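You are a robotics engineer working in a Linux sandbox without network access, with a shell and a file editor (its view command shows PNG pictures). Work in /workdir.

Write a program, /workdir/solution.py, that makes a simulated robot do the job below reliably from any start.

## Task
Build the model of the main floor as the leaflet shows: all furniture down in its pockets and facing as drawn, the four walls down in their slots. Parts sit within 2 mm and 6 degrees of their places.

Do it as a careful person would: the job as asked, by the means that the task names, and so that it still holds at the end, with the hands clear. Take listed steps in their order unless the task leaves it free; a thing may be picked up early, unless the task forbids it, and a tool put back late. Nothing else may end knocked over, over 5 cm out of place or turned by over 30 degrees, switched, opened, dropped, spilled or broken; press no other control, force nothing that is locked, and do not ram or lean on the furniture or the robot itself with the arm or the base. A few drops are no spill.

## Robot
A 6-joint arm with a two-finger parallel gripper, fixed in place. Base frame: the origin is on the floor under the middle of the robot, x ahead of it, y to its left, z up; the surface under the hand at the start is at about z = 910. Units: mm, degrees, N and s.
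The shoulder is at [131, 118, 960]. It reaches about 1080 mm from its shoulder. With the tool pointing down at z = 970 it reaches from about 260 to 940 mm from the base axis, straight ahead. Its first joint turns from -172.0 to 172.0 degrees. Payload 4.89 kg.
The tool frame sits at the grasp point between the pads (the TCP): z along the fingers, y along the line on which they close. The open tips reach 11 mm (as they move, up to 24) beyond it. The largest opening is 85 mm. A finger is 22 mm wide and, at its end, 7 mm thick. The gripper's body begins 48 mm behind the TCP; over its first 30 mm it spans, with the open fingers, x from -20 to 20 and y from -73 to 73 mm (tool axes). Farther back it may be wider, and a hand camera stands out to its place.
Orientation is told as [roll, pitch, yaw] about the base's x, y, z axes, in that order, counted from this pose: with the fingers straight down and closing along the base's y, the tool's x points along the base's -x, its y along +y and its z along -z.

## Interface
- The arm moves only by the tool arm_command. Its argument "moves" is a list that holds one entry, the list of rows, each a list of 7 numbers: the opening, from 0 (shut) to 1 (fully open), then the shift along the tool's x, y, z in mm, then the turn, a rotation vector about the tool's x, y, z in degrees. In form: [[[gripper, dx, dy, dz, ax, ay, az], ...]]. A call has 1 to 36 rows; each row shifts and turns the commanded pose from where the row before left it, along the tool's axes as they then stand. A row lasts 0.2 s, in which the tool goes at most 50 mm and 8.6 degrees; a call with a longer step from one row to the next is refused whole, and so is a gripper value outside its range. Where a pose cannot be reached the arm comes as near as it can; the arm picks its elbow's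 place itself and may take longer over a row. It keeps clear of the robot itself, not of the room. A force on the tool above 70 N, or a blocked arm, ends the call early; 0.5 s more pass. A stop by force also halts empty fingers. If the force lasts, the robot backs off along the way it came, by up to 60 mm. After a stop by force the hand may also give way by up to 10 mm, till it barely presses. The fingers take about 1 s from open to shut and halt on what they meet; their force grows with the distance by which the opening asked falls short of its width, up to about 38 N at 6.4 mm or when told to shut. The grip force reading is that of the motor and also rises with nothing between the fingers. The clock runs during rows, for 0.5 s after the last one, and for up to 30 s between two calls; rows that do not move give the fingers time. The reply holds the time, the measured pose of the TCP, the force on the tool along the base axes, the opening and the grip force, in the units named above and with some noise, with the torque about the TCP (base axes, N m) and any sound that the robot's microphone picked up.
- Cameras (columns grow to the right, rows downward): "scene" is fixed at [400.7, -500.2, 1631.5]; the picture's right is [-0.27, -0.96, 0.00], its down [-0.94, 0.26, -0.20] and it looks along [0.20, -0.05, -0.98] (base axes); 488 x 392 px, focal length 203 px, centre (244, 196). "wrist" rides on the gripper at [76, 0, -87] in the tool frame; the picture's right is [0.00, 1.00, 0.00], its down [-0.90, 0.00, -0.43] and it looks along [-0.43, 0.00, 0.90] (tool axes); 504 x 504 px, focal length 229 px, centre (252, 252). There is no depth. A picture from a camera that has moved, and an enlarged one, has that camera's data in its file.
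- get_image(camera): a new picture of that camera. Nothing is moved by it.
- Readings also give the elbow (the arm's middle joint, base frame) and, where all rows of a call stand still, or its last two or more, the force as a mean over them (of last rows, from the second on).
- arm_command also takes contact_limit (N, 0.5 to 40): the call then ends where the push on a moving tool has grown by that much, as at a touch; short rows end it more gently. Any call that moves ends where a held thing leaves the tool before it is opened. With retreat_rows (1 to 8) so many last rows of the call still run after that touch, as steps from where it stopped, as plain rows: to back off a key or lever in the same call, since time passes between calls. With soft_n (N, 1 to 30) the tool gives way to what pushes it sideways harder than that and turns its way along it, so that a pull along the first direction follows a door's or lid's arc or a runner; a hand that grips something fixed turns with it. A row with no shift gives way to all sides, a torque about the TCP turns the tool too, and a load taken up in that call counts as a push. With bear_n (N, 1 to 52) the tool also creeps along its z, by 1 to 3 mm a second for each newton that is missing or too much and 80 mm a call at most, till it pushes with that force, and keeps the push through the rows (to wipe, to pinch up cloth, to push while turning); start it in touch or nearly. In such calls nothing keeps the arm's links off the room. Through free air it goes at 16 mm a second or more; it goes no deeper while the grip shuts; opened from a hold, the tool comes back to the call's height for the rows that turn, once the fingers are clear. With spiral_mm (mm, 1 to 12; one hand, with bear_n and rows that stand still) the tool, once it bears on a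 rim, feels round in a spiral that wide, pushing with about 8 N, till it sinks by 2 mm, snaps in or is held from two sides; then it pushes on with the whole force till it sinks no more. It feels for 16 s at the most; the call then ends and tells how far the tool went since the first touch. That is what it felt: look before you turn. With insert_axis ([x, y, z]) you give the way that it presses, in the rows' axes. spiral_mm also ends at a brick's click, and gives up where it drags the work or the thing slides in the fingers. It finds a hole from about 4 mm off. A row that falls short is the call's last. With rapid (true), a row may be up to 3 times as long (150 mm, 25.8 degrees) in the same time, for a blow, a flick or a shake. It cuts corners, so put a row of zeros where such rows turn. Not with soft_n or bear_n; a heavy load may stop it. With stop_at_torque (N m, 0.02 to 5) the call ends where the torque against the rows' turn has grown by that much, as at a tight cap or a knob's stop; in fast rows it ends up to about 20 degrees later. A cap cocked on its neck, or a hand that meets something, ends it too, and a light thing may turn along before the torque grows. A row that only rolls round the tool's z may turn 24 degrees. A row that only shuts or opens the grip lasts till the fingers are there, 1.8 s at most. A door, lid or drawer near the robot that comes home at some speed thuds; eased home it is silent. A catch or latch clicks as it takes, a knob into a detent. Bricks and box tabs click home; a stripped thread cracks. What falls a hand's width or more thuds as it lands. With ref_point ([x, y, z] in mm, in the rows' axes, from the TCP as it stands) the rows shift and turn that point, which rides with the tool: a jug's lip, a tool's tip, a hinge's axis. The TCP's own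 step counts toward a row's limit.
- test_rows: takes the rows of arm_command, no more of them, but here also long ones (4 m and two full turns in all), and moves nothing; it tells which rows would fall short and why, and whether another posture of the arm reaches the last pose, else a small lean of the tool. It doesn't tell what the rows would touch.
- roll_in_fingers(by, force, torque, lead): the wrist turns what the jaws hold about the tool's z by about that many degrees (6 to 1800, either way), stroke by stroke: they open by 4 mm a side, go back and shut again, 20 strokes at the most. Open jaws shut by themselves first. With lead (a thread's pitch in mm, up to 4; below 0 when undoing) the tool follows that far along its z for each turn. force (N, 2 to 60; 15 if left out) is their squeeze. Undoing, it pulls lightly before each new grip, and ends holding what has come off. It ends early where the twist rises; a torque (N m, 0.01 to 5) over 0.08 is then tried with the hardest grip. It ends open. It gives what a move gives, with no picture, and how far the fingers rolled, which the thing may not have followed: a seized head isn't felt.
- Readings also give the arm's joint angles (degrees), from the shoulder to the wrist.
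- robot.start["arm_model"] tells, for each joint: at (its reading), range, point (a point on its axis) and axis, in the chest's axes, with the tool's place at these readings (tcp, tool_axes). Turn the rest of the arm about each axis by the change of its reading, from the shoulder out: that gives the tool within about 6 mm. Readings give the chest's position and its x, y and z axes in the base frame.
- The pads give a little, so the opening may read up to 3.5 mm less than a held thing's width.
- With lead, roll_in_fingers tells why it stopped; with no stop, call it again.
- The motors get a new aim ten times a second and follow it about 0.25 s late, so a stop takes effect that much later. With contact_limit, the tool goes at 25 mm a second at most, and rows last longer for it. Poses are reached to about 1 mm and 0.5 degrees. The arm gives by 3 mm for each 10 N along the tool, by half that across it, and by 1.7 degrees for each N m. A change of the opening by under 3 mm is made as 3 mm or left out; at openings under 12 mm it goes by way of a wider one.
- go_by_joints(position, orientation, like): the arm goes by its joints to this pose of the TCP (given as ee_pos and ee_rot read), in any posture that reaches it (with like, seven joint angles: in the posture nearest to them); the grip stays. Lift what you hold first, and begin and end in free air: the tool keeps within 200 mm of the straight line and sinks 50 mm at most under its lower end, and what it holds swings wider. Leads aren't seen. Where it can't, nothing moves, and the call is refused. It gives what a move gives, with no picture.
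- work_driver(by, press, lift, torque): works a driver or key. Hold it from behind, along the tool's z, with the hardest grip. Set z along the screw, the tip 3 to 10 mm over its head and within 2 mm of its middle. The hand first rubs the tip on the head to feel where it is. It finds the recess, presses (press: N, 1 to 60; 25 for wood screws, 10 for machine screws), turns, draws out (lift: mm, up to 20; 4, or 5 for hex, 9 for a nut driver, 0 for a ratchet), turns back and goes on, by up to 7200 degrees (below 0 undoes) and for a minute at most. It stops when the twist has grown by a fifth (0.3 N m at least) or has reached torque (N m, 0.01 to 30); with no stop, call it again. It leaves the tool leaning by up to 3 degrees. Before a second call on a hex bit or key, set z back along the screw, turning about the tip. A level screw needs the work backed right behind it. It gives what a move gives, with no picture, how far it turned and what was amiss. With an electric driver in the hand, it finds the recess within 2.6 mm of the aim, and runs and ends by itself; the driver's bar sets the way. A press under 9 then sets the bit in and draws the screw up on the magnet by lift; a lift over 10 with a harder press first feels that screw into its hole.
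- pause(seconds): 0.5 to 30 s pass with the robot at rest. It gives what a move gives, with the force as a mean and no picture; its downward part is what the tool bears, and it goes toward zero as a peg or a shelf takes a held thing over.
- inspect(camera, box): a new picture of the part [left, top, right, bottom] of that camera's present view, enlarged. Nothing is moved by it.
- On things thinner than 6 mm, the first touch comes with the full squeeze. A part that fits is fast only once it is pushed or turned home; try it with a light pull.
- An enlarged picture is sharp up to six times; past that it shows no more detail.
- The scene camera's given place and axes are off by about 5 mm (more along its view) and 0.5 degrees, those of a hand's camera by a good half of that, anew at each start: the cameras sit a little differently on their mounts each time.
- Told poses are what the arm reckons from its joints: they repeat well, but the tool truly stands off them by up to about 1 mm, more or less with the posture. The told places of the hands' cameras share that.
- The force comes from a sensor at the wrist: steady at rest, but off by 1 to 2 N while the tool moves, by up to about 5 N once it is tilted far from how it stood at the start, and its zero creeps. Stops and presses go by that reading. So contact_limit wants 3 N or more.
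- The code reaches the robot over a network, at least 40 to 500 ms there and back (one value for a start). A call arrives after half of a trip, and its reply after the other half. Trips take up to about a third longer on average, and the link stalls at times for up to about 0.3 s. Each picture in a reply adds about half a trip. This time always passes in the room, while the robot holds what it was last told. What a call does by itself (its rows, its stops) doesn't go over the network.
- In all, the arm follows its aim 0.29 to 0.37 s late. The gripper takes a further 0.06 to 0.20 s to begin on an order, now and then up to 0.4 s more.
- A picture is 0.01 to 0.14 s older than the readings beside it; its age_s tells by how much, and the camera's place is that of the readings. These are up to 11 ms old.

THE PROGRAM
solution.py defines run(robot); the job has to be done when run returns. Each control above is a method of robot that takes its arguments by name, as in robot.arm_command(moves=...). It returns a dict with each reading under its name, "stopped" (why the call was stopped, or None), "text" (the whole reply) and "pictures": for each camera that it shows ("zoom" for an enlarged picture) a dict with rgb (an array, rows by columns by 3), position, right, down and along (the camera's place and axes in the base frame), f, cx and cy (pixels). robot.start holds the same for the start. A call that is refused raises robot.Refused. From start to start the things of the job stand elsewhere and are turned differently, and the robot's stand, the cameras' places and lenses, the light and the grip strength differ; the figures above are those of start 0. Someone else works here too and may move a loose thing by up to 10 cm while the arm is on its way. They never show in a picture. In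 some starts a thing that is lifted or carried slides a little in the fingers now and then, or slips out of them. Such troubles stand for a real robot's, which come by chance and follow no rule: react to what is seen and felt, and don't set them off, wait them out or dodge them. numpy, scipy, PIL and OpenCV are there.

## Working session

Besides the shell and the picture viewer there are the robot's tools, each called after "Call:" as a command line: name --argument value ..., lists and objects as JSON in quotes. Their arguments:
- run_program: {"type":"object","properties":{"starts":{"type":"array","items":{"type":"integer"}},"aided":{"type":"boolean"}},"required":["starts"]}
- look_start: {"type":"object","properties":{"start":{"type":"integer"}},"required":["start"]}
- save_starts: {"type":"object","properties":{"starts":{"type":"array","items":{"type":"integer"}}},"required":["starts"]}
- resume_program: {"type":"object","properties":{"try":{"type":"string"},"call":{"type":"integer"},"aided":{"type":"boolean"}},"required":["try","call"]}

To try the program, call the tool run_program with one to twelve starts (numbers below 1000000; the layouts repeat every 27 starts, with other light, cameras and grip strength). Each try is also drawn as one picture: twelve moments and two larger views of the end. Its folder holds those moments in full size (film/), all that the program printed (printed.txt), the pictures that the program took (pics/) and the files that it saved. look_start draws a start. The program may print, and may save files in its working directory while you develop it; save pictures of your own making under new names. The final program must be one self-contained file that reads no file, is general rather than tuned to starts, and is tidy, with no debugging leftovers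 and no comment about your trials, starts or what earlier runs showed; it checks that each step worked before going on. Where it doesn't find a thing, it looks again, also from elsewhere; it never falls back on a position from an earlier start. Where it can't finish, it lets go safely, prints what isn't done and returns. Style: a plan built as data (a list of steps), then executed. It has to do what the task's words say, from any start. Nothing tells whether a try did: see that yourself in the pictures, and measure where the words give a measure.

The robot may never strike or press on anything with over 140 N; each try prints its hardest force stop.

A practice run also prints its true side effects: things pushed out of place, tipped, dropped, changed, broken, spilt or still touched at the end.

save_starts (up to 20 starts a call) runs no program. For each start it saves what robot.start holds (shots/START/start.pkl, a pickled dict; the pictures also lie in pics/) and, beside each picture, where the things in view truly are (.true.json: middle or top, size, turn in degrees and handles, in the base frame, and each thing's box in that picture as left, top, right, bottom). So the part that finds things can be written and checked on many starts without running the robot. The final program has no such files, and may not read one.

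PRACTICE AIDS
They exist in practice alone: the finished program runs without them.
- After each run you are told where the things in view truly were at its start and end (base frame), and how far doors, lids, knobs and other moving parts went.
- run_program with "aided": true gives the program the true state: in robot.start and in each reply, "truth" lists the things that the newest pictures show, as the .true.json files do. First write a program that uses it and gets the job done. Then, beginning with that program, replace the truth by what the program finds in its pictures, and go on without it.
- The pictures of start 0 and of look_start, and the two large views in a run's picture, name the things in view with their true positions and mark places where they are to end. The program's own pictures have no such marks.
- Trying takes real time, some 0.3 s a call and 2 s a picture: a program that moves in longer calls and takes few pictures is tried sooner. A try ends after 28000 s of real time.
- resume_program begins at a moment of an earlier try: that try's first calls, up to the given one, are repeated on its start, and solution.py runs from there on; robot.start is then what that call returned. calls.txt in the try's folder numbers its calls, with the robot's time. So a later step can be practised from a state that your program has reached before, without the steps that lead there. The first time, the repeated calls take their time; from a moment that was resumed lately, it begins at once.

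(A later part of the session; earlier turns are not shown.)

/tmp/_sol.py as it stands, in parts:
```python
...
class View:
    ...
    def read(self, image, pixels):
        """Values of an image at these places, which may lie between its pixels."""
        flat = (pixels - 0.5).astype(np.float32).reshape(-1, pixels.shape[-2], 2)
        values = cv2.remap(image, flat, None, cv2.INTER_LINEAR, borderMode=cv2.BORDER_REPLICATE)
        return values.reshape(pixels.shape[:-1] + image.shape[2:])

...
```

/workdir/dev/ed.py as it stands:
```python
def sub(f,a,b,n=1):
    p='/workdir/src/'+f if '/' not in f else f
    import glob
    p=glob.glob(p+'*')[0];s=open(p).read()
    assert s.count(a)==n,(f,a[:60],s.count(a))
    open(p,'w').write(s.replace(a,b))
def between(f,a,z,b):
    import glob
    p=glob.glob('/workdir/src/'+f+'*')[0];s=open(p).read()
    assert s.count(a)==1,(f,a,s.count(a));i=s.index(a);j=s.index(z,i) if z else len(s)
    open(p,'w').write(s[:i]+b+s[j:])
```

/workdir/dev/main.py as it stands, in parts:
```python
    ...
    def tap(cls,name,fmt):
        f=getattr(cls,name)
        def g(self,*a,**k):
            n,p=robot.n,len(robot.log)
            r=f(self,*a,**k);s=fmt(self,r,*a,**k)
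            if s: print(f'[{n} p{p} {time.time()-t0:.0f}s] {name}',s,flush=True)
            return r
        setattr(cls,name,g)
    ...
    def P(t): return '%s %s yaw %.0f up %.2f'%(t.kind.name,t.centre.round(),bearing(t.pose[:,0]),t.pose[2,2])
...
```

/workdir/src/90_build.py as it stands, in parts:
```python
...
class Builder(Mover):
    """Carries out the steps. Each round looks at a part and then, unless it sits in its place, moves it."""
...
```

```bash
cd /workdir; cat dev/main.py; cat /tmp/e.py | tail -80
```

```text
import time,traceback
_run=run
def run(robot):
    robot=Spy(robot);t0=time.time()
    import builtins,re
    full=open('full.txt','w')
    def pr(*a,**k):
        line=' '.join(map(str,a));full.write(line+'\n');full.flush()
        if not re.search(r'examine 1|plan lean(?!.*STAGE)|search missing \[\]|in hand|taps ok|rim ok',line): builtins.print(line[:170])
    globals()['print']=pr
    def tap(cls,name,fmt):
        f=getattr(cls,name)
        def g(self,*a,**k):
            n,p=robot.n,len(robot.log)
            r=f(self,*a,**k);s=fmt(self,r,*a,**k)
            if s: print(f'[{n} p{p} {time.time()-t0:.0f}s] {name}',s,flush=True)
            return r
        setattr(cls,name,g)
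    def V(m): return ' '.join('%.1f'%x for x in to_vector(m))
    def P(t): return '%s %s yaw %.0f up %.2f'%(t.kind.name,t.centre.round(),bearing(t.pose[:,0]),t.pose[2,2])
    st={}
    def idf(s,r,views,thing,spread,others,fine):
        if fine==25: st['id']='%.2f/%d'%(r.support,r.count)
    tap(Surveyor,'identify',idf)
    tap(Surveyor,'survey',lambda s,r:f'edge {np.array(s.edge)} level {s.level:.1f} n={len(s.things)} missing {[k.name for k in s.missing()]}')
    tap(Surveyor,'search',lambda s,r,*a:f'missing {[k.name for k in s.missing()]}')
    def ex(s,r,t):
        o=[V(inv(p)@t.pose) for x in PLAN if x.kind is t.kind for p in s.places(x) if gap(p,t.pose)[0]<15 and gap(p,t.pose)[1]<44]
        return f"{t.measured*1} {st['id']} "+(t.kind.name+' off '+o[0] if o else P(t))
    tap(Surveyor,'examine',ex)
    tap(Builder,'plan',lambda s,r,t,x:'lean %.0f w%d tw%d cost %.1f+%.1f+%.1f %s'%(np.degrees(np.arccos(-r[0].tool[2,2])),r[0].grasp.width,r[0].site.twist,r[0].grasp.cost,r[0].cost,r[1].cost,'' if s.over_base(r[1].site.where[:3,3]) else 'STAGE'))
    f0=Builder.look_at_load
    f5=Builder.level_on_rim
    def lor(s,a):
        g=s.grasp;f5(s,a);d=(s.grasp.tool-g.tool)[2,3];print(f'   [{robot.n}] rim%s %.1f'%(' ok' if abs(d)<2.5 else '',d))
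    Builder.level_on_rim=lor
    tap(Builder,'straighten',lambda s,r,t,*a:t.kind.name)
    def lal(s,**k):
        g=s.grasp;f0(s,**k);d=inv(g.pinch)@inv(s.grasp.tool)@g.tool@g.pinch
        if max(gap(d,np.eye(4)))>2: print(f'   [{robot.n} p{len(robot.log)-1}] in hand',V(d))
    Builder.look_at_load=lal
    tap(Hand,'feel_in',lambda s,r:(s.reply['stopped'] or 'timeout')[:40])
    f3=Builder.tap_in
    def ti(s,place,depth):
        n=robot.n;r=f3(s,place,depth);z=(place@s.grasp.tool)[2,3]
        hs=[float(round(c[2]['ee_pos'][2]-z,1)) for c in robot.calls[n:]]
        print(f'   [{n}] taps'+(' ok' if len(hs)<3 else ''),hs,r);return r
    Builder.tap_in=ti
    f1=Hand.follow
    def fol(s,tools,**k):
        r=f1(s,tools,**k)
        if r and 'as much as was asked' not in r: print(f'   [{robot.n}] STOP',r[:150],np.array(s.reply['contact_force']))
        return r
    Hand.follow=fol
    B=[];i0=Builder.__init__
    def init(s,r): i0(s,r);B.append(s)
    Builder.__init__=init
    tap(Builder,'review',lambda s,r:' '.join(t.kind.name for t in s.things if not t.step and t.known and s.over_base(t.centre)))
    f2=Builder.plan
    def pl(s,t,x):
        try: return f2(s,t,x)
        except Blocked: print('   BLOCKED',x.kind.name,P(t));raise
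    Builder.plan=pl
    try: _run(robot)
    except Exception: builtins.print(traceback.format_exc()[-900:])
    b=B[0]
    import resource;print('peak MB',resource.getrusage(0).ru_maxrss//1024)
    pickle.dump((robot.log,list(robot.truth.values()),robot.start['pictures'],b.hand.mount,[(t.kind.name,t.pose) for t in b.things],robot.calls),open('log.pkl','wb'))
        spans = (np.linspace(lo[i], hi[i], int((hi - lo)[i] / 16)) for i in (0, 2))
        points = apply(flat, lattice(next(spans), [0], next(spans))) + moves[:, None]
        balls = np.c_[points.reshape(-1, 3), np.zeros(points.size // 3)][:, None]
        clear = room_for(balls, self.bodies(thing), 10.0).reshape(*size, -1)
        joints = joints_for(np.array([shift(*move) @ tool for move in moves]))
        space = Space([self.scene_camera, *self.bodies(thing)], SLIDING_OPENING)
        room = np.hstack([space.room(part)[0] for part in np.array_split(joints, size[0])]).reshape(size)
        free, near = clear.min(2) > -1.5, norm(moves, axis=1).reshape(size) < 130
        toll = np.where((room > 4) & (free | near), 1 + (10 - clear).sum(2) / 5 + np.maximum(20 - room, 0) / 4, np.inf)
        goal = clear.min(2) > 6
        if free[first]:
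            aside = (thing.centre + moves).reshape(*size, 3) @ along
            goal &= (abs(aside - SHOULDER @ along) > 400) & (abs(aside - self.base.centre @ along) < 520)
            goal[1:] = False
        way = cheapest_way(toll, first, goal & np.isfinite(toll))
        return None if way is None else moves.reshape(*size, 3)[tuple(way.T)]

    def empty_hand(self):''')
sub('90','''ROUNDS = 14     # looks at a step's part before the step is given up
''','''ROUNDS = 14     # looks at a step's part before the step is given up
SLIDING_OPENING = 44.0
''')
between('90','''class Blocked(Trouble)''','''class Mover''','')
between('90','''                else:
                    source, target = self.plan''','''            except Trouble as trouble:
                print(f"{step.kind.name}: {trouble}")''','''                elif not self.move(thing, step):
                    passed_over.append(thing)
''')
sub('90','''    def part_for(self''','''    def move(self, thing, step):
        """Takes a part to the step's place, or a stage on the way there. Returns whether it could be got at."""
        if thing.kind is not step.kind:
            return False
        transfer = self.plan(thing, step)
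        if transfer is None:
            return self.slide(thing)
        source, target = transfer
        self.changed = True
        if thing.kind.rest and self.sits(thing, step, lean=8):
            self.straighten(thing, source, self.place_near(thing, step))
        else:
            self.take(thing, source)
            self.put([target.site])
        return True

    def part_for(self''')
sub('90','''to where a better grasp can be had."""''','''to where a better grasp can be had; or None."""''')
sub('90','(0, 15, 25, 35, 42)','(0, 15, 25, 35, 42, 50, 58)')
between('90','''        if kind is step.kind and any(goal''','''    def review''','''        if not any(goal.berth(grasp) for grasp in precise for goal in goals):
            return None
        standing, *others = stances(kind)
        stages = [[standing]] + [[stance for stance in others if can_be_righted(kind, stance) == wanted]
                                 for wanted in (() if upright else (True, False))]
        options = [(precise, sources, goals, 30) if kind.rest else (precise, sources[:1], goals, 8)]
        options += [(grasps, sources, self.spare_sites(thing, stage), 60) for stage in stages]
        return next(filter(None, itertools.starmap(best_transfer, options)), None)

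''')
between('/workdir/dev/main.py','''    f2=Builder.plan''','''    try: _run''','''    tap(Builder,'slide',lambda s,r,t:f'{r} '+P(t))
''')
sub('/workdir/dev/main.py',"tap(Builder,'plan',lambda s,r,t,x:'lean","tap(Builder,'plan',lambda s,r,t,x:'BLOCKED '+P(t) if r is None else 'lean")
sub('/workdir/dev/main.py',"'' if s.over_base(r[1].site.where[:3,3])","'' if s.seat_of(t.kind,r[1].site.where) is s.base")
sub('/workdir/dev/w4.py','''        try: a,z=b.plan(t,step)
        except Blocked: return out+['BLOCKED %.0fs'%(time.time()-t0)]
''','''        r=b.plan(t,step)
        if r is None:
            t1=time.time();h=b.hand;c=t.centre
            class H:
                def line(s,*a,**k): s.tool=a[-1] if 'contact_limit' not in k else a[-1]@shift(z=-8)
            b.hand=H();b.go=lambda tool:None;ok=b.slide(t);b.hand=h
            out.append('BLOCKED %.0fs, slide %s %s->%s %.0fs'%(t1-t0,ok,c.round(),t.centre.round(),time.time()-t1))
            if ok: continue
            return out
        a,z=r
''')
sub('/workdir/dev/t9.py','''            try: a,z=b.plan(t,step)
            except Blocked: out.append(step.kind.name[:5]+' BLOCKED');break
''','''            r=b.plan(t,step)
            if r is None: out.append(step.kind.name[:5]+' BLOCKED');break
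            a,z=r
''')
```

```bash
cd /workdir; wc -l src/*.py; cat dev/w4.py dev/t9.py dev/w8.py dev/resume.py dev/mk.sh dev/ed.py
```

```text
    94 src/10_geometry.py
   108 src/20_shape.py
   197 src/30_models.py
   239 src/40_match.py
    42 src/45_calib.py
   242 src/50_search.py
   247 src/60_arm.py
    87 src/70_hand.py
   119 src/80_room.py
   274 src/81_survey.py
   168 src/82_transfer.py
   448 src/90_build.py
  2265 total
# plans for the fallen walls found by w2
exec(open('/workdir/dev/post.py').read())
def describe(b,a,z):
    seat=b.seat_of(a.site.kind,z.site.where)
    return 'at(%d,%d) lean%.0f bite%d tw%d open%.0f elev%.0f cost %.1f+%.1f+%.1f -> %s up%.0f'%(*apply(a.grasp.tool,15*Z)[[0,2]],np.degrees(np.arccos(-a.grasp.tool[2,2])),a.grasp.bite,a.site.twist,a.opening,np.degrees(np.arcsin(-a.tool[2,2])),a.grasp.cost,a.cost,z.cost,seat.kind.name if seat else 'table',z.site.where[2,2])
def chain(b,t,step,n=6):
    out=[]
    for k in range(n):
        t0=time.time()
        try: a,z=b.plan(t,step)
        except Blocked: return out+['BLOCKED %.0fs'%(time.time()-t0)]
        out.append(describe(b,a,z)+' %.0fs'%(time.time()-t0));t.pose=z.site.where
        if b.seat_of(t.kind,t.pose) is b.base: return out
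    return out+['LOOP']
def scene(S):
    K=KINDS;T=[]
    for n,w,i in S['things']:
        T.append(Thing(K[n],np.array(w),step=None if i is None else PLAN[i]))
        if T[-1].kind.rest: T.append(Thing(T[-1].kind.rest,T[-1].pose@inv(T[-1].kind.stance)))
    cam=dict(right=X,down=Y,along=Z,position=S['scene'],f=S['focal']);b=builder(dict(wrist=cam,scene=cam),T);b.edge=S['edge'];return b
if __name__=='__main__' and len(sys.argv)>1:
  for d,name,kn,w in pickle.load(open(f'/workdir/dev/{sys.argv[1]}.pkl','rb')):
    b=scene([s for s in STATES if d.endswith(s['name'][3:])][0]);t=[t for t in b.things if t.kind.name==name][0];t.pose=w
    print(d,name,t.centre.round(),'tilt %.0f'%np.degrees(np.arccos(w[2,2])));print('   '+'\n   '.join(chain(b,t,[x for x in PLAN if x.kind is t.kind][0])),flush=True)
exec(open('/workdir/dev/post.py').read());exec(open('/workdir/dev/layouts.py').read().split('\n',1)[1])
start=mortem('020_start0')[1]
for s in map(int,sys.argv[1:]):
    T=layout(s);b=builder(start,T);b.edge=(round(b.ahead/45)*45,200.);out=[]
    b.scene_camera=(b.scene_camera[0],shift(z=5000))
    for step in PLAN:
        c=[t for t in T if t.kind is step.kind and not t.step]
        if not c: out.append(step.kind.name[:5]+'?');continue
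        t=min(c,key=lambda t:norm(t.centre-b.places(step)[0][:3,3]))
        for k in range(3):
            try: a,z=b.plan(t,step)
            except Blocked: out.append(step.kind.name[:5]+' BLOCKED');break
            sp=Space([b.table,*b.bodies(t)],a.grasp.width,(t.kind.shape,inv(a.grasp.tool)))
            t0=time.time();j=sp.low_route(joints_for(a.lift[-1]),joints_for(z.lift[-1]));dt=time.time()-t0
            if j is None: r='NONE'
            else:
                rm,lo=sp.room(j);p=arm_at(j)[0][:,:3,3];r='h%d/%d r%d L%d'%(np.mean(lo)-910,lo.max()-910,rm.min(),norm(np.diff(p,axis=0),axis=1).sum())
            stage=not b.over_base(z.site.where[:3,3])
            out.append('%s%s %s %.1fs'%(step.kind.name[:5],' ST(w%d l%.0f tw%d c%.0f)'%(a.grasp.width,np.degrees(np.arccos(-a.tool[2,2])),a.site.twist,a.cost+a.grasp.cost) if stage else '',r,dt))
            t.pose=z.site.where
            if not stage: t.step=step;break
    print(s,'; '.join(out),flush=True)
import sys;A=sys.argv[1:];sys.argv=sys.argv[:1]
exec(open('/workdir/dev/w4.py').read())
CASES=[c for f in ('wa','wb') for c in pickle.load(open(f'/workdir/dev/{f}.pkl','rb'))]
def case(i):
    d,name,kn,w=CASES[i];b=scene([s for s in STATES if d.endswith(s['name'][3:])][0]);t=[t for t in b.things if t.kind.name==name][0];t.pose=w;t.tumbled=True
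    return b,t,[x for x in PLAN if x.kind is t.kind][0]
for i in map(int,A):
    b,t,step=case(i);print(i,'\n   '.join(chain(b,t,step)),flush=True)
def restore(robot):
    r=robot.pause(seconds=.5);S=min(STATES,key=lambda s:norm(np.subtract(s['ee'],r['ee_pos'])))
    cam=dict(right=X,down=Y,along=Z,position=S['scene'],f=S['focal'])
    robot.start=dict(r,pictures=dict(wrist=cam,scene=cam))
    b=Builder(robot);h=b.hand;h.lens=np.array(S['lens']);h.mount=np.array(S['mount']);h.asked=h.opening;b.edge=S['edge']
    K=KINDS|{'base':BASE,'leaflet':LEAFLET}
    for n,w,i in S['things']:
        t=Thing(K[n],np.array(w));t.pose[:3,:3]=Rotation.from_matrix(t.pose[:3,:3]).as_matrix();b.things.append(t)
        if i is not None: t.step,t.measured,t.known=PLAN[i],True,True
        if t.kind.rest: b.things.append(Thing(t.kind.rest,t.pose@inv(t.kind.stance)))
    b.base=b.things[0];b.level=b.base.pose[2,3];b.survey=lambda:None;b.name=S['name']
    return b
def let_go(b,spy,rng,at=None):
    """Practice only: the next carry opens the fingers part of the way along."""
    def hook(kw):
        rows=[list(r) for r in kw['moves'][0]];k=int((rng.uniform(0,1) if at is None else at)*max(len(rows)-2,1))
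        g=min(1,(b.grasp.width+12)/WIDEST)
        rows=rows[:k]+[[g]+r[1:] for r in rows[k:k+2]]
        spy.hook=None;spy.arm_command(moves=[rows]);spy.arm_command(moves=[[[g]+[0]*6]*2])
        r=spy.arm_command(moves=[[[0.]+[0]*6]]);print(f'   LET GO {b.load.kind.name} row {k}/{len(kw["moves"][0])}')
        return dict(r,stopped='the held thing left the tool (practice)')
    spy.hook=hook
cd /workdir; cat src/*.py dev/spy.py dev/main.py > solution.py; python3 -m pyflakes solution.py 2>/dev/null | head; python3 -c "import ast;ast.parse(open('solution.py').read())"
def sub(f,a,b,n=1):
    p='/workdir/src/'+f if '/' not in f else f
    import glob
    p=glob.glob(p+'*')[0];s=open(p).read()
    assert s.count(a)==n,(f,a[:60],s.count(a))
    open(p,'w').write(s.replace(a,b))
def between(f,a,z,b):
    import glob
    p=glob.glob('/workdir/src/'+f+'*')[0];s=open(p).read()
    assert s.count(a)==1,(f,a,s.count(a));i=s.index(a);j=s.index(z,i) if z else len(s)
    open(p,'w').write(s[:i]+b+s[j:])
```

```bash
cd /workdir; cat > /tmp/e2.py <<'EOF'
exec(open('/workdir/dev/ed.py').read())
p='/workdir/dev/main.py';s=open(p).read()
i=s.index('    f2=Builder.plan');j=s.index('    try: _run')
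open(p,'w').write(s[:i]+"    tap(Builder,'slide',lambda s,r,t:f'{r} '+P(t))\n"+s[j:])
t=open('/tmp/e.py').read()
exec(t[t.index("sub('/workdir/dev/main.py'"):])
EOF
python3 /tmp/e2.py && bash dev/mk.sh; cat src/82_transfer.py src/90_build.py
```

```text
# ------------------------------------------- how to take a part and set it down

@dataclass(eq=False)
class Grasp:
    tool: np.ndarray    # in the part's frame
    width: float
    cost: float = 0.0
    bite: float = 20.0  # how much of the pads' length lies on a wall

    @property
    def pinch(self):
        """The frame, in the tool's, about which a held part slides and swings."""
        return shift(z=tip_reach(self.width) - 10)


def near_end(shape, tool):
    """The lower and upper corner at the camera's end of a wall, for this pose of the tool in the wall's frame."""
    ends = (shape.corners * (1, 0, 1))[[0, 1, 4, 5]].reshape(2, 2, 3)
    return max(ends, key=lambda end: end[1] @ tool[:3, 0])


def by_the_top(tool):
    """Whether a wall is held about the middle of its top, for this pose of the tool in the wall's frame."""
    x, _, z = apply(tool, 15 * Z)
    return abs(x) < 55 and z > 85 and tool[2, 2] < -0.45


def blindness(shape, tool):
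    """The cost of not seeing a held wall's end, which tells how it lies in the fingers."""
    x, _, z = apply(inv(tool @ LENS), near_end(shape, tool)).T
    lower, upper = np.degrees(np.arctan2(x, z))
    return 6 if not -35 < upper < 14 else 0 if upper + 1 < lower < 17 else 2.5


@functools.cache
def grasps_of(kind):
    """Each grip of a kind from either side, at any lean and more or less deep; the plainest first."""
    grasps = []
    for rank, (*point, axis, width) in enumerate(kind.grips):
        options = []
        for side, lean, short in lattice((-1, 1), range(-180, 180, 10), (0, 8, 15) if kind.rest else (0, 5, 10)):
            along = apply(turn(axis, lean), Y if axis[2] else -Z)
            tool = pose(np.c_[np.cross(side * axis, along), side * axis, along], point)
            tool = tool @ shift(z=10 - short - tip_reach(width))
            cost = (5 if axis[2] else (lean / 30) ** 2) + short / 2 + (0 if kind is DINING else 0.4 * min(rank, 8))
            if kind.rest:
                pads = apply(tool, np.outer(tip_reach(width) - np.arange(40), Z))
                bite = (plate(kind).distance(pads) < 0).sum()
                options += [Grasp(tool, width, cost + blindness(kind.shape, tool), bite)] * int(bite > 10)
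            else:
                options.append(Grasp(tool, width, cost))
        hands = carried(np.array([option.tool for option in options]), balls_of(hand_shape(width + 6)))
        grasps += itertools.compress(options, room_for(hands, [(kind.shape, pose())], 3.0) > 1.5)
    return sorted(grasps, key=lambda grasp: grasp.cost)


def can_be_righted(kind, stance):
    """Whether a quarter turn about the line on which the fingers close can stand a part up from this stance."""
    level_grips = any(abs(stance[2, :3] @ axis) + abs(axis[2]) < 0.3 for *_, axis, _ in kind.grips)
    return level_grips and stance[2, 2] > -0.3


@dataclass(eq=False)
class Site:
    """A pose of a part, the bodies that carry it there, the height up to which they reach, and the bodies around."""
    kind: Kind
    where: np.ndarray
    supports: list
    rim: float
    bodies: list
    twist: float = 0.0      # by which the closing fingers are to turn the part

    def depth(self, where):
        return max(self.rim - apply(where, self.kind.shape.corners)[:, 2].min(), 0)

    def squared(self, grasp):
        """The part's pose once the fingers have turned it, and how much wider they must open for that.

        Furniture swivels on the table. A wall is scooped up by its raised edge, with the hand steeper than it lies.
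        """
        tool, slope = self.where @ grasp.tool, np.tan(np.radians(abs(self.twist)))
        if self.kind.rest:
            pivot, axis = tip_reach(grasp.width) - grasp.bite / 2, tool[:3, 0] * np.sign(tool[2, 1])
            return turn_about(apply(tool, pivot * Z), axis, self.twist) @ self.where, slope * grasp.bite
        return turn_about(apply(tool, grasp.pinch[:3, 3]), Z, self.twist) @ self.where, slope * (22 + grasp.width / 3)

    def berth(self, grasp):
        """The free ways to and from this site for a grasp; None if there are none."""
        turned, slack = self.squared(grasp)
        tool, around = turned @ grasp.tool, [*self.bodies, *self.supports]
        if tool[2, 2] > -0.3 or abs(tool[2, 1]) > 0.45 and not self.kind.rest:
            return None
        joints = joints_for(tool)
        closed = Space(around, grasp.width).room(joints)[0][0] if within_range(joints) else 0
        if closed < 0.8:
            return None
        openings = np.minimum(grasp.width + slack + np.array([18, 12, 7]), WIDEST)
        empties = [Space([*around, (self.kind.shape, self.where)], opening) for opening in openings]
        rooms = [empty.room(joints)[0][0] for empty in empties]
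        best = np.argmax(np.minimum(rooms, 3.5))
        if rooms[best] < 0.8:
            return None
        least = min(closed - 0.3, rooms[best] - 0.3, 1.5)
        clear = self.way_in(tool, empties[best], least)
        lift = None if clear is None else self.way_out(tool, grasp, least)
        if lift is None:
            return None
        cost = 4 / (min(closed, rooms[best]) + 0.5) + max(30 - joints[2], 0) / 10 + abs(self.twist) / 6 + 0.5 * best
        covered = hidden(apply(self.where, self.kind.shape.corners), (tool @ LENS)[:3, 3], self.bodies)
        return Berth(self, grasp, tool, openings[best], clear, lift, cost + 1.5 * covered + abs(joints[5]) / 400)

    def way_in(self, tool, empty, least):
        """A pose above the part from which the open hand can go straight to the grasp."""
        inward = unit((SHOULDER - tool[:3, 3]) * (1, 1, 0))
        inward -= tool[:3, 1] * (tool[:3, 1] @ inward)
        top, along = apply(self.where, self.kind.shape.corners)[:, 2].max(), tool[:3, 2]
        rise = max(top + 14 - apply(tool, tip_reach(empty.opening) * Z)[2], 25)
        backs = (shift(*(way * min(rise / way[2], 90))) @ tool
                 for way in (unit(Z - along), -along, Z, unit(Z + 2 * inward)))
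        return next((back for back in backs if empty.room_along(back) > 4 and empty.room_along(tool, back) > least),
                    None)

    def way_out(self, tool, grasp, least):
        """Poses that lift the part out of its seat and well clear of all around."""
        load, out = (self.kind.shape, inv(grasp.tool)), shift(z=self.depth(tool @ inv(grasp.tool)) + 4) @ tool
        loaded = Space(self.bodies, grasp.width, load)
        least = min(least, loaded.room_along(tool) - 0.5)
        raised = Space([*self.bodies, *self.supports], grasp.width, load)
        asides = [0 * X, *(far * heading(angle) for far in (22, 45) for angle in range(0, 360, 45))]
        moves = np.array([aside + rise * Z for aside in asides for rise in (18, 40, 65, 100, 135)])
        ends = np.array([shift(*move) @ out for move in moves])
        rooms = raised.room(joints_for(ends))[0]
        for i in np.argsort(moves[:, 2] + 0.3 * norm(moves, axis=1) - 8 * np.minimum(rooms, 16))[:8]:
            if rooms[i] > 4 and loaded.room_along(tool, out, ends[i]) > least:
                return [out, ends[i]]
        return None


@dataclass(eq=False)
class Berth:
    """How the hand serves a site: open, it comes and goes by clear, and loaded by lift."""
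    site: Site
    grasp: Grasp
    tool: np.ndarray
    opening: float
    clear: np.ndarray
    lift: list
    cost: float


def cheapest(berths):
    return min(filter(None, berths), key=lambda berth: berth.cost, default=None)


def best_transfer(grasps, sources, targets, limit):
    """The cheapest berths at one of the sources and one of the targets that share a grasp, or None."""
    best = None
    for grasp in grasps:
        if grasp.cost + 1.0 > limit:
            break
        start = next(filter(None, (site.berth(grasp) for site in sources
                                   if grasp.cost + abs(site.twist) / 6 + 1.0 < limit)), None)
        end = start and cheapest(itertools.islice(filter(None, (site.berth(grasp) for site in targets)), 4))
        if end and grasp.cost + start.cost + end.cost < limit:
            best, limit = (start, end), grasp.cost + start.cost + end.cost
    return best


# ------------------------------------------------------------- the building

ROUNDS = 14     # looks at a step's part before the step is given up
SLIDING_OPENING = 44.0


class Mover(Surveyor):
    """Takes a part, watches how it lies in the fingers, and sets it down."""

    def site(self, thing, where, twist=0.0):
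        """The site of a part in this pose: on the base, in a rest, on the table or, for a wall, leaning on things."""
        seat, balls = self.seat_of(thing.kind, where), carried(where[None], balls_of(thing.kind.shape))
        under = [seat] if seat else []
        if thing.kind.rest and not seat:
            under = [other for other in self.things if other is not thing and room_for(balls, [other.body])[0] < 12]
        rim = max((apply(other.pose, other.kind.shape.corners)[:, 2].max() for other in under), default=self.level)
        return Site(thing.kind, where, [self.table, *(other.body for other in under)], rim,
                    [self.scene_camera, *self.bodies(thing, *under)], twist)

    def spare_sites(self, thing, stances_wanted):
        """Where a part can be set down to be taken anew: a wall in an empty rest, furniture on a free spot."""
        if thing.kind.rest:
            taken = [self.seat_of(other.kind, other.pose) for other in self.things if other is not thing]
            empty = sorted(set(self.rests()) - set(taken), key=lambda rest: norm(rest.centre - thing.centre))
            poses = (rest.pose @ turn(Z, angle) @ stance
                     for rest in empty for stance in stances_wanted for angle in (0, 180))
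            return [self.site(thing, where) for where in poses
                    if not clashes(thing.kind.shape, where, self.bodies(thing), 1)]
        towards, distance = self.edge
        spots = np.array([about_axis(towards + aside, out, self.level)
                          for aside, out in lattice(range(-52, 53, 2), range(440, 761, 20))])
        free = np.minimum((spots - SHOULDER) @ heading(towards) - distance - 40,
                          room_for(np.c_[spots + 10 * Z, np.zeros(len(spots))][:, None], self.bodies(thing), 130.0))
        spot = spots[np.argmax(free - 0.04 * norm(spots - thing.centre, axis=1))]
        return [self.site(thing, flat_pose(*spot, yaw) @ stance)
                for stance in stances_wanted for yaw in range(0, 360, 40)]

    def reach_for(self, thing, berth):
        """Brings the open fingers round a part, after a last look. Returns the correction that this look made."""
        hand, shape = self.hand, thing.kind.shape
        hand.asked, thing.measured = berth.opening, False
        self.go(berth.clear)
        view = hand.picture(thing.centre, 1.2 * shape.radius + 6)
        match = align([view], shape, thing.pose, (1.2, 1.2, 0.7, 0.3, 0.3, 1), self.near(thing.centre, thing),
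                      step=shape.radius / 25)
        if match.count > 30 and (match.support < 0.4 or gap(match.pose, thing.pose)[0] > 4):
            raise Trouble("it is not where it was")
        change = match.pose @ inv(thing.pose) if match.count > 30 else pose()
        if hand.line(change @ berth.tool, step=5, contact_limit=6):
            self.back_out(thing, berth, "the fingers met something")
        return change

    def back_out(self, thing, berth, why):
        thing.refused += (berth.grasp,)
        self.hand.grip(berth.opening)
        self.hand.line(berth.clear)
        raise Trouble(why)

    def take(self, thing, berth):
        change, hand, width = self.reach_for(thing, berth), self.hand, berth.grasp.width
        widest = berth.opening - 4 if thing.kind.rest and berth.site.twist else width + min(5, width / 2)
        if not max(width - 5, width / 2) < hand.grip(0) < widest:
            self.back_out(thing, berth, "the fingers did not close on it")
        missed = to_vector(inv(change @ berth.tool) @ hand.tool) * (1, 0, 1, 0, 1, 0)
        self.load, self.grasp = thing, Grasp(berth.grasp.tool @ to_pose(missed), width)
        thing.refused = ()
        self.carry(*(change @ tool for tool in berth.lift), step=8)

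    def straighten(self, thing, berth, place):
        """Stands up a wall that leans in its slot, between fingers that are nearly shut."""
        self.reach_for(thing, berth)
        self.hand.grip(berth.grasp.width + 2.5)
        self.hand.line(place @ berth.grasp.tool, step=2, contact_limit=6)
        thing.pose = place
        self.let_go(thing, berth)

    def let_go(self, thing, berth):
        hand = self.hand
        hand.grip(berth.opening)
        if thing.kind.rest:     # a wall may tip as it is let go: the fingers, nearly shut, stand it upright
            hand.grip(berth.grasp.width + 2.5)
            hand.grip(berth.opening)
        hand.line(hand.tool @ inv(berth.tool) @ berth.clear, step=8)
        thing.view = hand.picture(thing.centre, max(1.25 * thing.kind.shape.radius, 50))

    def look_at_load(self, levelled=False):
        """Measures how the part lies in the fingers, where it may have slid or swung, or has been levelled."""
        thing, hand = self.load, self.hand
        shape, others = thing.kind.shape, self.near(thing.centre, thing)
        pinch, across = hand.tool @ self.grasp.pinch, hand.tool[:3, 1]
        pinch[:3, 0] = unit(np.cross(across, Z))
        pinch[:3, 2] = np.cross(pinch[:3, 0], across)

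        def doubt(match):
            slide = abs(to_vector(inv(pinch) @ match.pose @ inv(thing.pose) @ pinch))
            return slide @ (1, 0, 0.3, 0, 2, 0)

        def best_fit(views, guess, reach, spread, tries, step, chance):
            slides = [pinch @ to_pose(slide) @ inv(pinch) for slide in HALTON[:tries] * reach]
            first, *more = (align(views, shape, slide @ guess, spread, others, pinch, step, rounds=3)
                            for slide in (pose(), *slides))
            return max([first, *more], key=lambda match: match.evidence(chance) - doubt(match) + 8 * (match is first))

        if thing.kind.rest:
            if not by_the_top(self.grasp.tool):
                return
            corner, middle = near_end(shape, self.grasp.tool)[1], self.grasp.tool[:3, 3] * X + shape.hi[0] * Z
            views = [hand.picture(apply(thing.pose, (corner + middle + 24 * unit(corner - middle)) / 2), 58)]
            if levelled:
                spread = (2.5, 0.4, 0.5, 0.15, 0.4, 0.3)
                guess = best_fit(views, thing.pose, (16, 0, 0, 0, 0, 0), spread, 12, 1.0, 0.5).pose
                views.append(hand.picture(apply(guess, corner), 10))
                best = best_fit(views, guess, (2, 0, 0, 0, 0, 0), (0.7, 0.1, 0.3, 0.05, 0.2, 0.1), 4, 0.5, 0.5)
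            else:
                best = best_fit(views, thing.pose, (11, 0, 9, 0, 9, 0), (2.5, 0.4, 2, 0.15, 2, 0.3), 30, 1.0, 0.5)
        else:
            views, step = [hand.picture(thing.centre, 1.1 * shape.radius + 6)], shape.radius / 35
< truncated lines 288-335 >
...   raise Trouble("the base was not where it had been")

        look_at_base()
        for _ in range(3):
            above = self.base.pose @ place @ shift(z=depth)
            if thing.kind.rest:
                self.level_on_rim(above)
            else:
                self.carry(shift(z=4) @ above @ self.grasp.tool, step=5, contact_limit=6)
            self.look_at_load(levelled=True)
            look_at_base()
            if (self.slot_in if thing.kind.rest else self.tap_in)(self.base.pose @ place, depth):
                return
            self.carry(shift(z=5) @ hand.tool, step=3)
        raise Trouble("it did not go in")

    def level_on_rim(self, above):
        """Presses a wall on the base's rim beside its slot: that levels it in the fingers, and tells its height."""
        outward = np.sign(above[:3, 1] @ (above[:3, 3] - self.base.centre))
        beside = above @ shift(y=7 * outward) @ self.grasp.tool
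        self.carry(shift(z=14) @ beside, step=5, contact_limit=6)
        self.carry(shift(z=-16) @ beside, step=3, contact_limit=15)
        self.grasp = Grasp(shift(z=(self.hand.tool - beside)[2, 3]) @ self.grasp.tool, self.grasp.width)
        self.carry(shift(z=8) @ self.hand.tool, step=4)

    def tap_in(self, place, depth):
        """Lowers the load into its hole; where it meets the rim, a little aside. Returns whether it is down."""
        hand, home = self.hand, place @ self.grasp.tool
        across = bearing(home[:, 1])

        def height():
            return (hand.tool - home)[2, 3]

        for x, y in ((0, 0), (0.7, 0), (-0.7, 0), (0, 0.6), (0, -0.6), (0, 0)):
            aside = shift(*(x * heading(across - 90) + y * heading(across))) @ home
            self.carry(shift(z=depth + 2 - height()) @ hand.tool, shift(z=depth + 2) @ aside, shift(z=-3) @ aside,
                       step=1.2, contact_limit=5)
            if height() < depth - 1.2:
                self.carry(shift(z=-4 - height()) @ hand.tool, step=1.2, contact_limit=10)
            if height() < depth / 2:
                return True
        hand.feel_in()
        self.check_load()
        return height() < depth - 1.5

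    def slot_in(self, place, depth):
        """Puts one corner of a wall into its slot, slides it to the slot's end, and lowers the other corner.

        Returns whether it is down.
        """
        shape = self.load.kind.shape
        half = shape.hi[0, 0]
        space = Space(self.bodies(self.load, self.base), self.grasp.width, (shape, inv(self.grasp.tool)))

        def tipped(end, short, sunk, rise, sway=0.0):
            corner = place @ shift(end * (half - short), sway, depth - sunk)
            return corner @ turn(Y, end * np.degrees(rise / 2 / half)) @ shift(-end * half) @ self.grasp.tool

        end = max((-1, 1), key=lambda end: space.room_along(tipped(end, 3, -3, 9), tipped(end, -2.5, 6, 9)))
        self.carry(tipped(end, 3, -3, 9), step=3)
        self.hand.follow([tipped(end, 3, sunk, 9, 2.4 * np.sin(i * np.pi / 6))
                          for i, sunk in enumerate(np.linspace(-2, 4, 25))])
        self.carry(tipped(end, 3, 6, 9), tipped(end, -2.5, 6, 9), tipped(end, -2.5, 6, 0), step=1.2, contact_limit=8)
        self.carry(tipped(end, -2.5, 8, 0), tipped(end, 0, depth - 1, 0), tipped(end, 0, depth + 4, 0), step=1.2,
                   contact_limit=6)
        return (self.hand.tool - place @ self.grasp.tool)[2, 3] < depth - 4

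    def stand_in(self, rest, stance, depth):
        """Stands a wall in a rest. It first touches the rest's top, which tells where its lower edge is."""
        hand, view = self.hand, self.hand.picture(rest.centre, rest.kind.shape.radius + 30)
        view.hand.append((Shape(*self.load.kind.shape.grown(1)), self.load.pose))
        self.track_rests([view], [rest])
        tipped = rest.pose @ turn(Y, 3) @ stance
        beside = shift(*(12 * rest.pose[:3, 1])) @ tipped @ self.grasp.tool
        self.carry(shift(z=depth + 22) @ beside, step=5, contact_limit=6)
        self.carry(shift(z=-10) @ beside, step=2, contact_limit=4)
        if not self.tap_in(shift(z=(hand.tool - beside)[2, 3] - depth) @ tipped, depth):
            raise Trouble("it did not go into a rest")

    def slide(self, thing):
        """Slides a wall that lies too flat to be grasped, under the finger tips. Returns whether there was a way."""
        hand, normal = self.hand, thing.pose[:3, 1] * np.sign(thing.pose[2, 1])
        if not thing.kind.rest or normal[2] < 0.92:
            return False
        flat = turn_about(thing.centre, unit(np.cross(normal, Z)), np.degrees(np.arccos(min(normal[2], 1))))
        flat = shift(z=self.level + 3 - thing.centre[2]) @ flat @ thing.pose
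        downhill = normal * normal[2] - Z
        spot = thing.centre + 3 * normal + 35 * downhill / (norm(downhill) + 0.04)
        for yaw in bearing(normal) + np.array([0, 180, 90, 270]):
            tool = flat_pose(*spot, yaw) @ DOWN @ shift(z=-tip_reach(SLIDING_OPENING))
            moves = self.sliding_way(thing, flat, tool)
            if moves is not None:
                hand.asked, thing.measured = SLIDING_OPENING, False
                self.go(shift(z=25) @ tool)
                hand.line(shift(z=-8) @ tool, step=4, contact_limit=4)
                hand.line(*(shift(*move) @ hand.tool for move in moves[1:]), step=8, bear_n=7)
                thing.pose = shift(*(hand.tool - tool)[:2, 3]) @ flat
                hand.line(shift(z=40) @ hand.tool)
                return True
        return False

    def sliding_way(self, thing, flat, tool):
        """Shifts that take a wall off what it lies on or, if that is the table, till it juts out over the near edge."""
        (towards, distance), (lo, hi) = self.edge, plate(thing.kind).bounds
        inward, along = heading(towards), heading(towards + 90)
        far = (thing.centre - SHOULDER) @ inward - distance - 26
        if far < 10:
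            return None
        rows = int(far / 20) + 1
        size, first = (rows + 9, 81), (rows, 40)
        moves = (lattice(*map(np.arange, size)) - first) @ [inward * far / rows, 20 * along]
        spans = (np.linspace(lo[i], hi[i], int((hi - lo)[i] / 16)) for i in (0, 2))
        points = apply(flat, lattice(next(spans), [0], next(spans))) + moves[:, None]
        balls = np.c_[points.reshape(-1, 3), np.zeros(points.size // 3)][:, None]
        clear = room_for(balls, self.bodies(thing), 10.0).reshape(*size, -1)
        joints = joints_for(np.array([shift(*move) @ tool for move in moves]))
        space = Space([self.scene_camera, *self.bodies(thing)], SLIDING_OPENING)
        room = np.hstack([space.room(part)[0] for part in np.array_split(joints, size[0])]).reshape(size)
        free, near = clear.min(2) > -1.5, norm(moves, axis=1).reshape(size) < 130
        toll = np.where((room > 4) & (free | near), 1 + (10 - clear).sum(2) / 5 + np.maximum(20 - room, 0) / 4, np.inf)
        goal = clear.min(2) > 6
        if free[first]:
            aside = (thing.centre + moves).reshape(*size, 3) @ along
            goal &= (abs(aside - SHOULDER @ along) > 400) & (abs(aside - self.base.centre @ along) < 520)
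            goal[1:] = False
        way = cheapest_way(toll, first, goal & np.isfinite(toll))
        return None if way is None else moves.reshape(*size, 3)[tuple(way.T)]

    def empty_hand(self):
        """After trouble: looks for a part that has slipped out, or sets down one that is still held."""
        for _ in range(4):
            with contextlib.suppress(Trouble):
                if thing := self.load:
                    self.carry(shift(z=8) @ self.hand.tool)
                    self.look_at_load()
                    self.put(self.spare_sites(thing, stances(thing.kind)[:1 if thing.pose[2, 2] > 0.7 else None]))
        if self.load:
            raise Trouble(f"the {self.load.kind.name} cannot be set down")
        if thing := self.fallen:
            self.fallen = None
            self.hand.grip(40)
            self.lose(thing, fallen=True)


class Builder(Mover):
    """Carries out the steps. Each round looks at a part and then, unless it sits in its place, moves it."""

    def __init__(self, robot):
        super().__init__(robot)
        self.changed = self.shaken = False      # whether a part was moved, or there was trouble, since the review

    def places(self, step):
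        return [self.base.pose @ step.place @ turn(Z, angle) for angle in step.kind.same]

    def place_near(self, thing, step):
        return min(self.places(step), key=lambda place: gap(place, thing.pose)[1])

    def sits(self, thing, step, lean=1.5):
        """Whether all corners of a part's foot are down in their place, and its middle leans by less than so far."""
        shape = step.kind.shape
        foot = np.vstack([lattice(*zip(lo[:2], hi[:2]), [0]) for lo, hi in zip(shape.lo[:step.kind.feet], shape.hi)])
        offsets = (abs(apply(thing.pose, foot) - apply(place, foot)) for place in self.places(step))
        return (thing.kind is step.kind and norm(thing.pose[:2, 2]) * shape.centre[2] < lean
                and any((offset < (4.5, 4.5, 0.55 * step.depth)).all() for offset in offsets))

    def open_steps(self):
        return [step for step in PLAN if all(thing.step is not step for thing in self.things)]

    def build(self):
        """Takes the steps in their order. One that is held up is tried again after each later one."""
        self.survey()
        rounds, held_up, number = collections.Counter(), [], PLAN[0].number
        while True:
            step = next((step for step in self.open_steps() if step not in held_up and rounds[step] < ROUNDS), None)
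            if self.changed and (step is None or step.number != number or self.shaken):
                self.review()
            elif step is None:
                return
            else:
                number = step.number
                held_up = [] if self.carry_out(step, rounds) else [*held_up, step]

    def carry_out(self, step, rounds):
        """Returns whether the step's part was seen to sit in its place."""
        passed_over = []
        while rounds[step] < ROUNDS:
            try:
                thing = self.part_for(step, passed_over, rounds)
                if thing is None:
                    return False
                if not thing.measured:
                    rounds[step] += 1
                    self.examine(thing)
                elif self.sits(thing, step):
                    thing.step, thing.pose = step, self.place_near(thing, step)
                    return True
                elif not self.move(thing, step):
                    passed_over.append(thing)
            except Trouble as trouble:
                print(f"{step.kind.name}: {trouble}")
                self.shaken = True
                self.empty_hand()
        return False

    def move(self, thing, step):
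        """Takes a part to the step's place, or a stage on the way there. Returns whether it could be got at."""
        if thing.kind is not step.kind:
            return False
        transfer = self.plan(thing, step)
        if transfer is None:
            return self.slide(thing)
        source, target = transfer
        self.changed = True
        if thing.kind.rest and self.sits(thing, step, lean=8):
            self.straighten(thing, source, self.place_near(thing, step))
        else:
            self.take(thing, source)
            self.put([target.site])
        return True

    def part_for(self, step, passed_over, rounds):
        """The likeliest loose part for a step, after another search if one is missing; None if there is none."""
        def loose():
            return [thing for thing in self.things
                    if thing.kind in family(step.kind) and not thing.step and thing not in passed_over]

        while not loose() and family(step.kind)[0] in self.missing() and rounds[step] < ROUNDS:
            self.sweep(rounds[step], fallen=True)
            rounds[step] += 4
        place = self.places(step)[0][:3, 3]
        return min(loose(), key=lambda thing: (thing.kind is not step.kind, norm(thing.centre - place)), default=None)

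    def plan(self, thing, step):
        """Berths for the move to the step's place or, failing that, to where a better grasp can be had; or None."""
        kind, upright = thing.kind, thing.pose[2, 2] > 0.7
        if kind.rest:
            twists = (0,) if abs(thing.pose[2, 1]) < 0.5 else (0, 15, 25, 35, 42, 50, 58)
        else:
            twists = (0,) if self.over_base(thing.centre) else (0, 15, -15, 30, -30, 42, -42)
        sources = [self.site(thing, thing.pose, twist) for twist in twists]
        goals = [self.site(thing, place) for place in self.places(step)]
        grasps = [grasp for grasp in grasps_of(kind) if grasp not in thing.refused]
        precise = [grasp for grasp in grasps if not kind.rest or by_the_top(grasp.tool)]
        if not any(goal.berth(grasp) for grasp in precise for goal in goals):
            return None
        standing, *others = stances(kind)
        stages = [[standing]] + [[stance for stance in others if can_be_righted(kind, stance) == wanted]
                                 for wanted in (() if upright else (True, False))]
        options = [(precise, sources, goals, 30) if kind.rest else (precise, sources[:1], goals, 8)]
        options += [(grasps, sources, self.spare_sites(thing, stage), 60) for stage in stages]
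        return next(filter(None, itertools.starmap(best_transfer, options)), None)

    def review(self):
        """Looks the model over, and opens the steps of parts that no longer seem to sit."""
        self.changed = self.shaken = False
        views = self.survey_base()
        for thing in [thing for thing in self.things if thing.step]:
            shape, others = thing.kind.shape, self.near(thing.centre, thing)
            leans = [thing.pose @ turn(X, angle) for angle in ((0, 4, -4) if thing.kind.rest else (0,))]
            match = max((align(views, shape, where, (1, 1, 1, 0.7, 0.5, 1), others, where, shape.radius / 20)
                         for where in leans), key=Match.evidence)
            if match.count > 30 and (match.support < 0.45 or not self.sits(Thing(thing.kind, match.pose), thing.step)):
                thing.step, thing.measured = None, False

    def leave(self):
        """Lowers and lets go what is still held, and lifts the hand clear."""
        hand = self.hand
        if self.load:
            hand.line(shift(z=self.level - self.load.centre[2]) @ hand.tool, contact_limit=4)
            hand.grip(self.grasp.width + 10)
        hand.line(shift(z=max(self.level + WALL_HEIGHT + 60 - hand.tool[2, 3], 0)) @ hand.tool, contact_limit=10)


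def run(robot):
    builder = Builder(robot)
    try:
        builder.build()
    except Trouble as trouble:
        print(f"Stopped: {trouble}")
    builder.leave()
    for step in builder.open_steps():
        print(f"Not done: the {step.kind.name} of step {step.number} is not in its place.")
```

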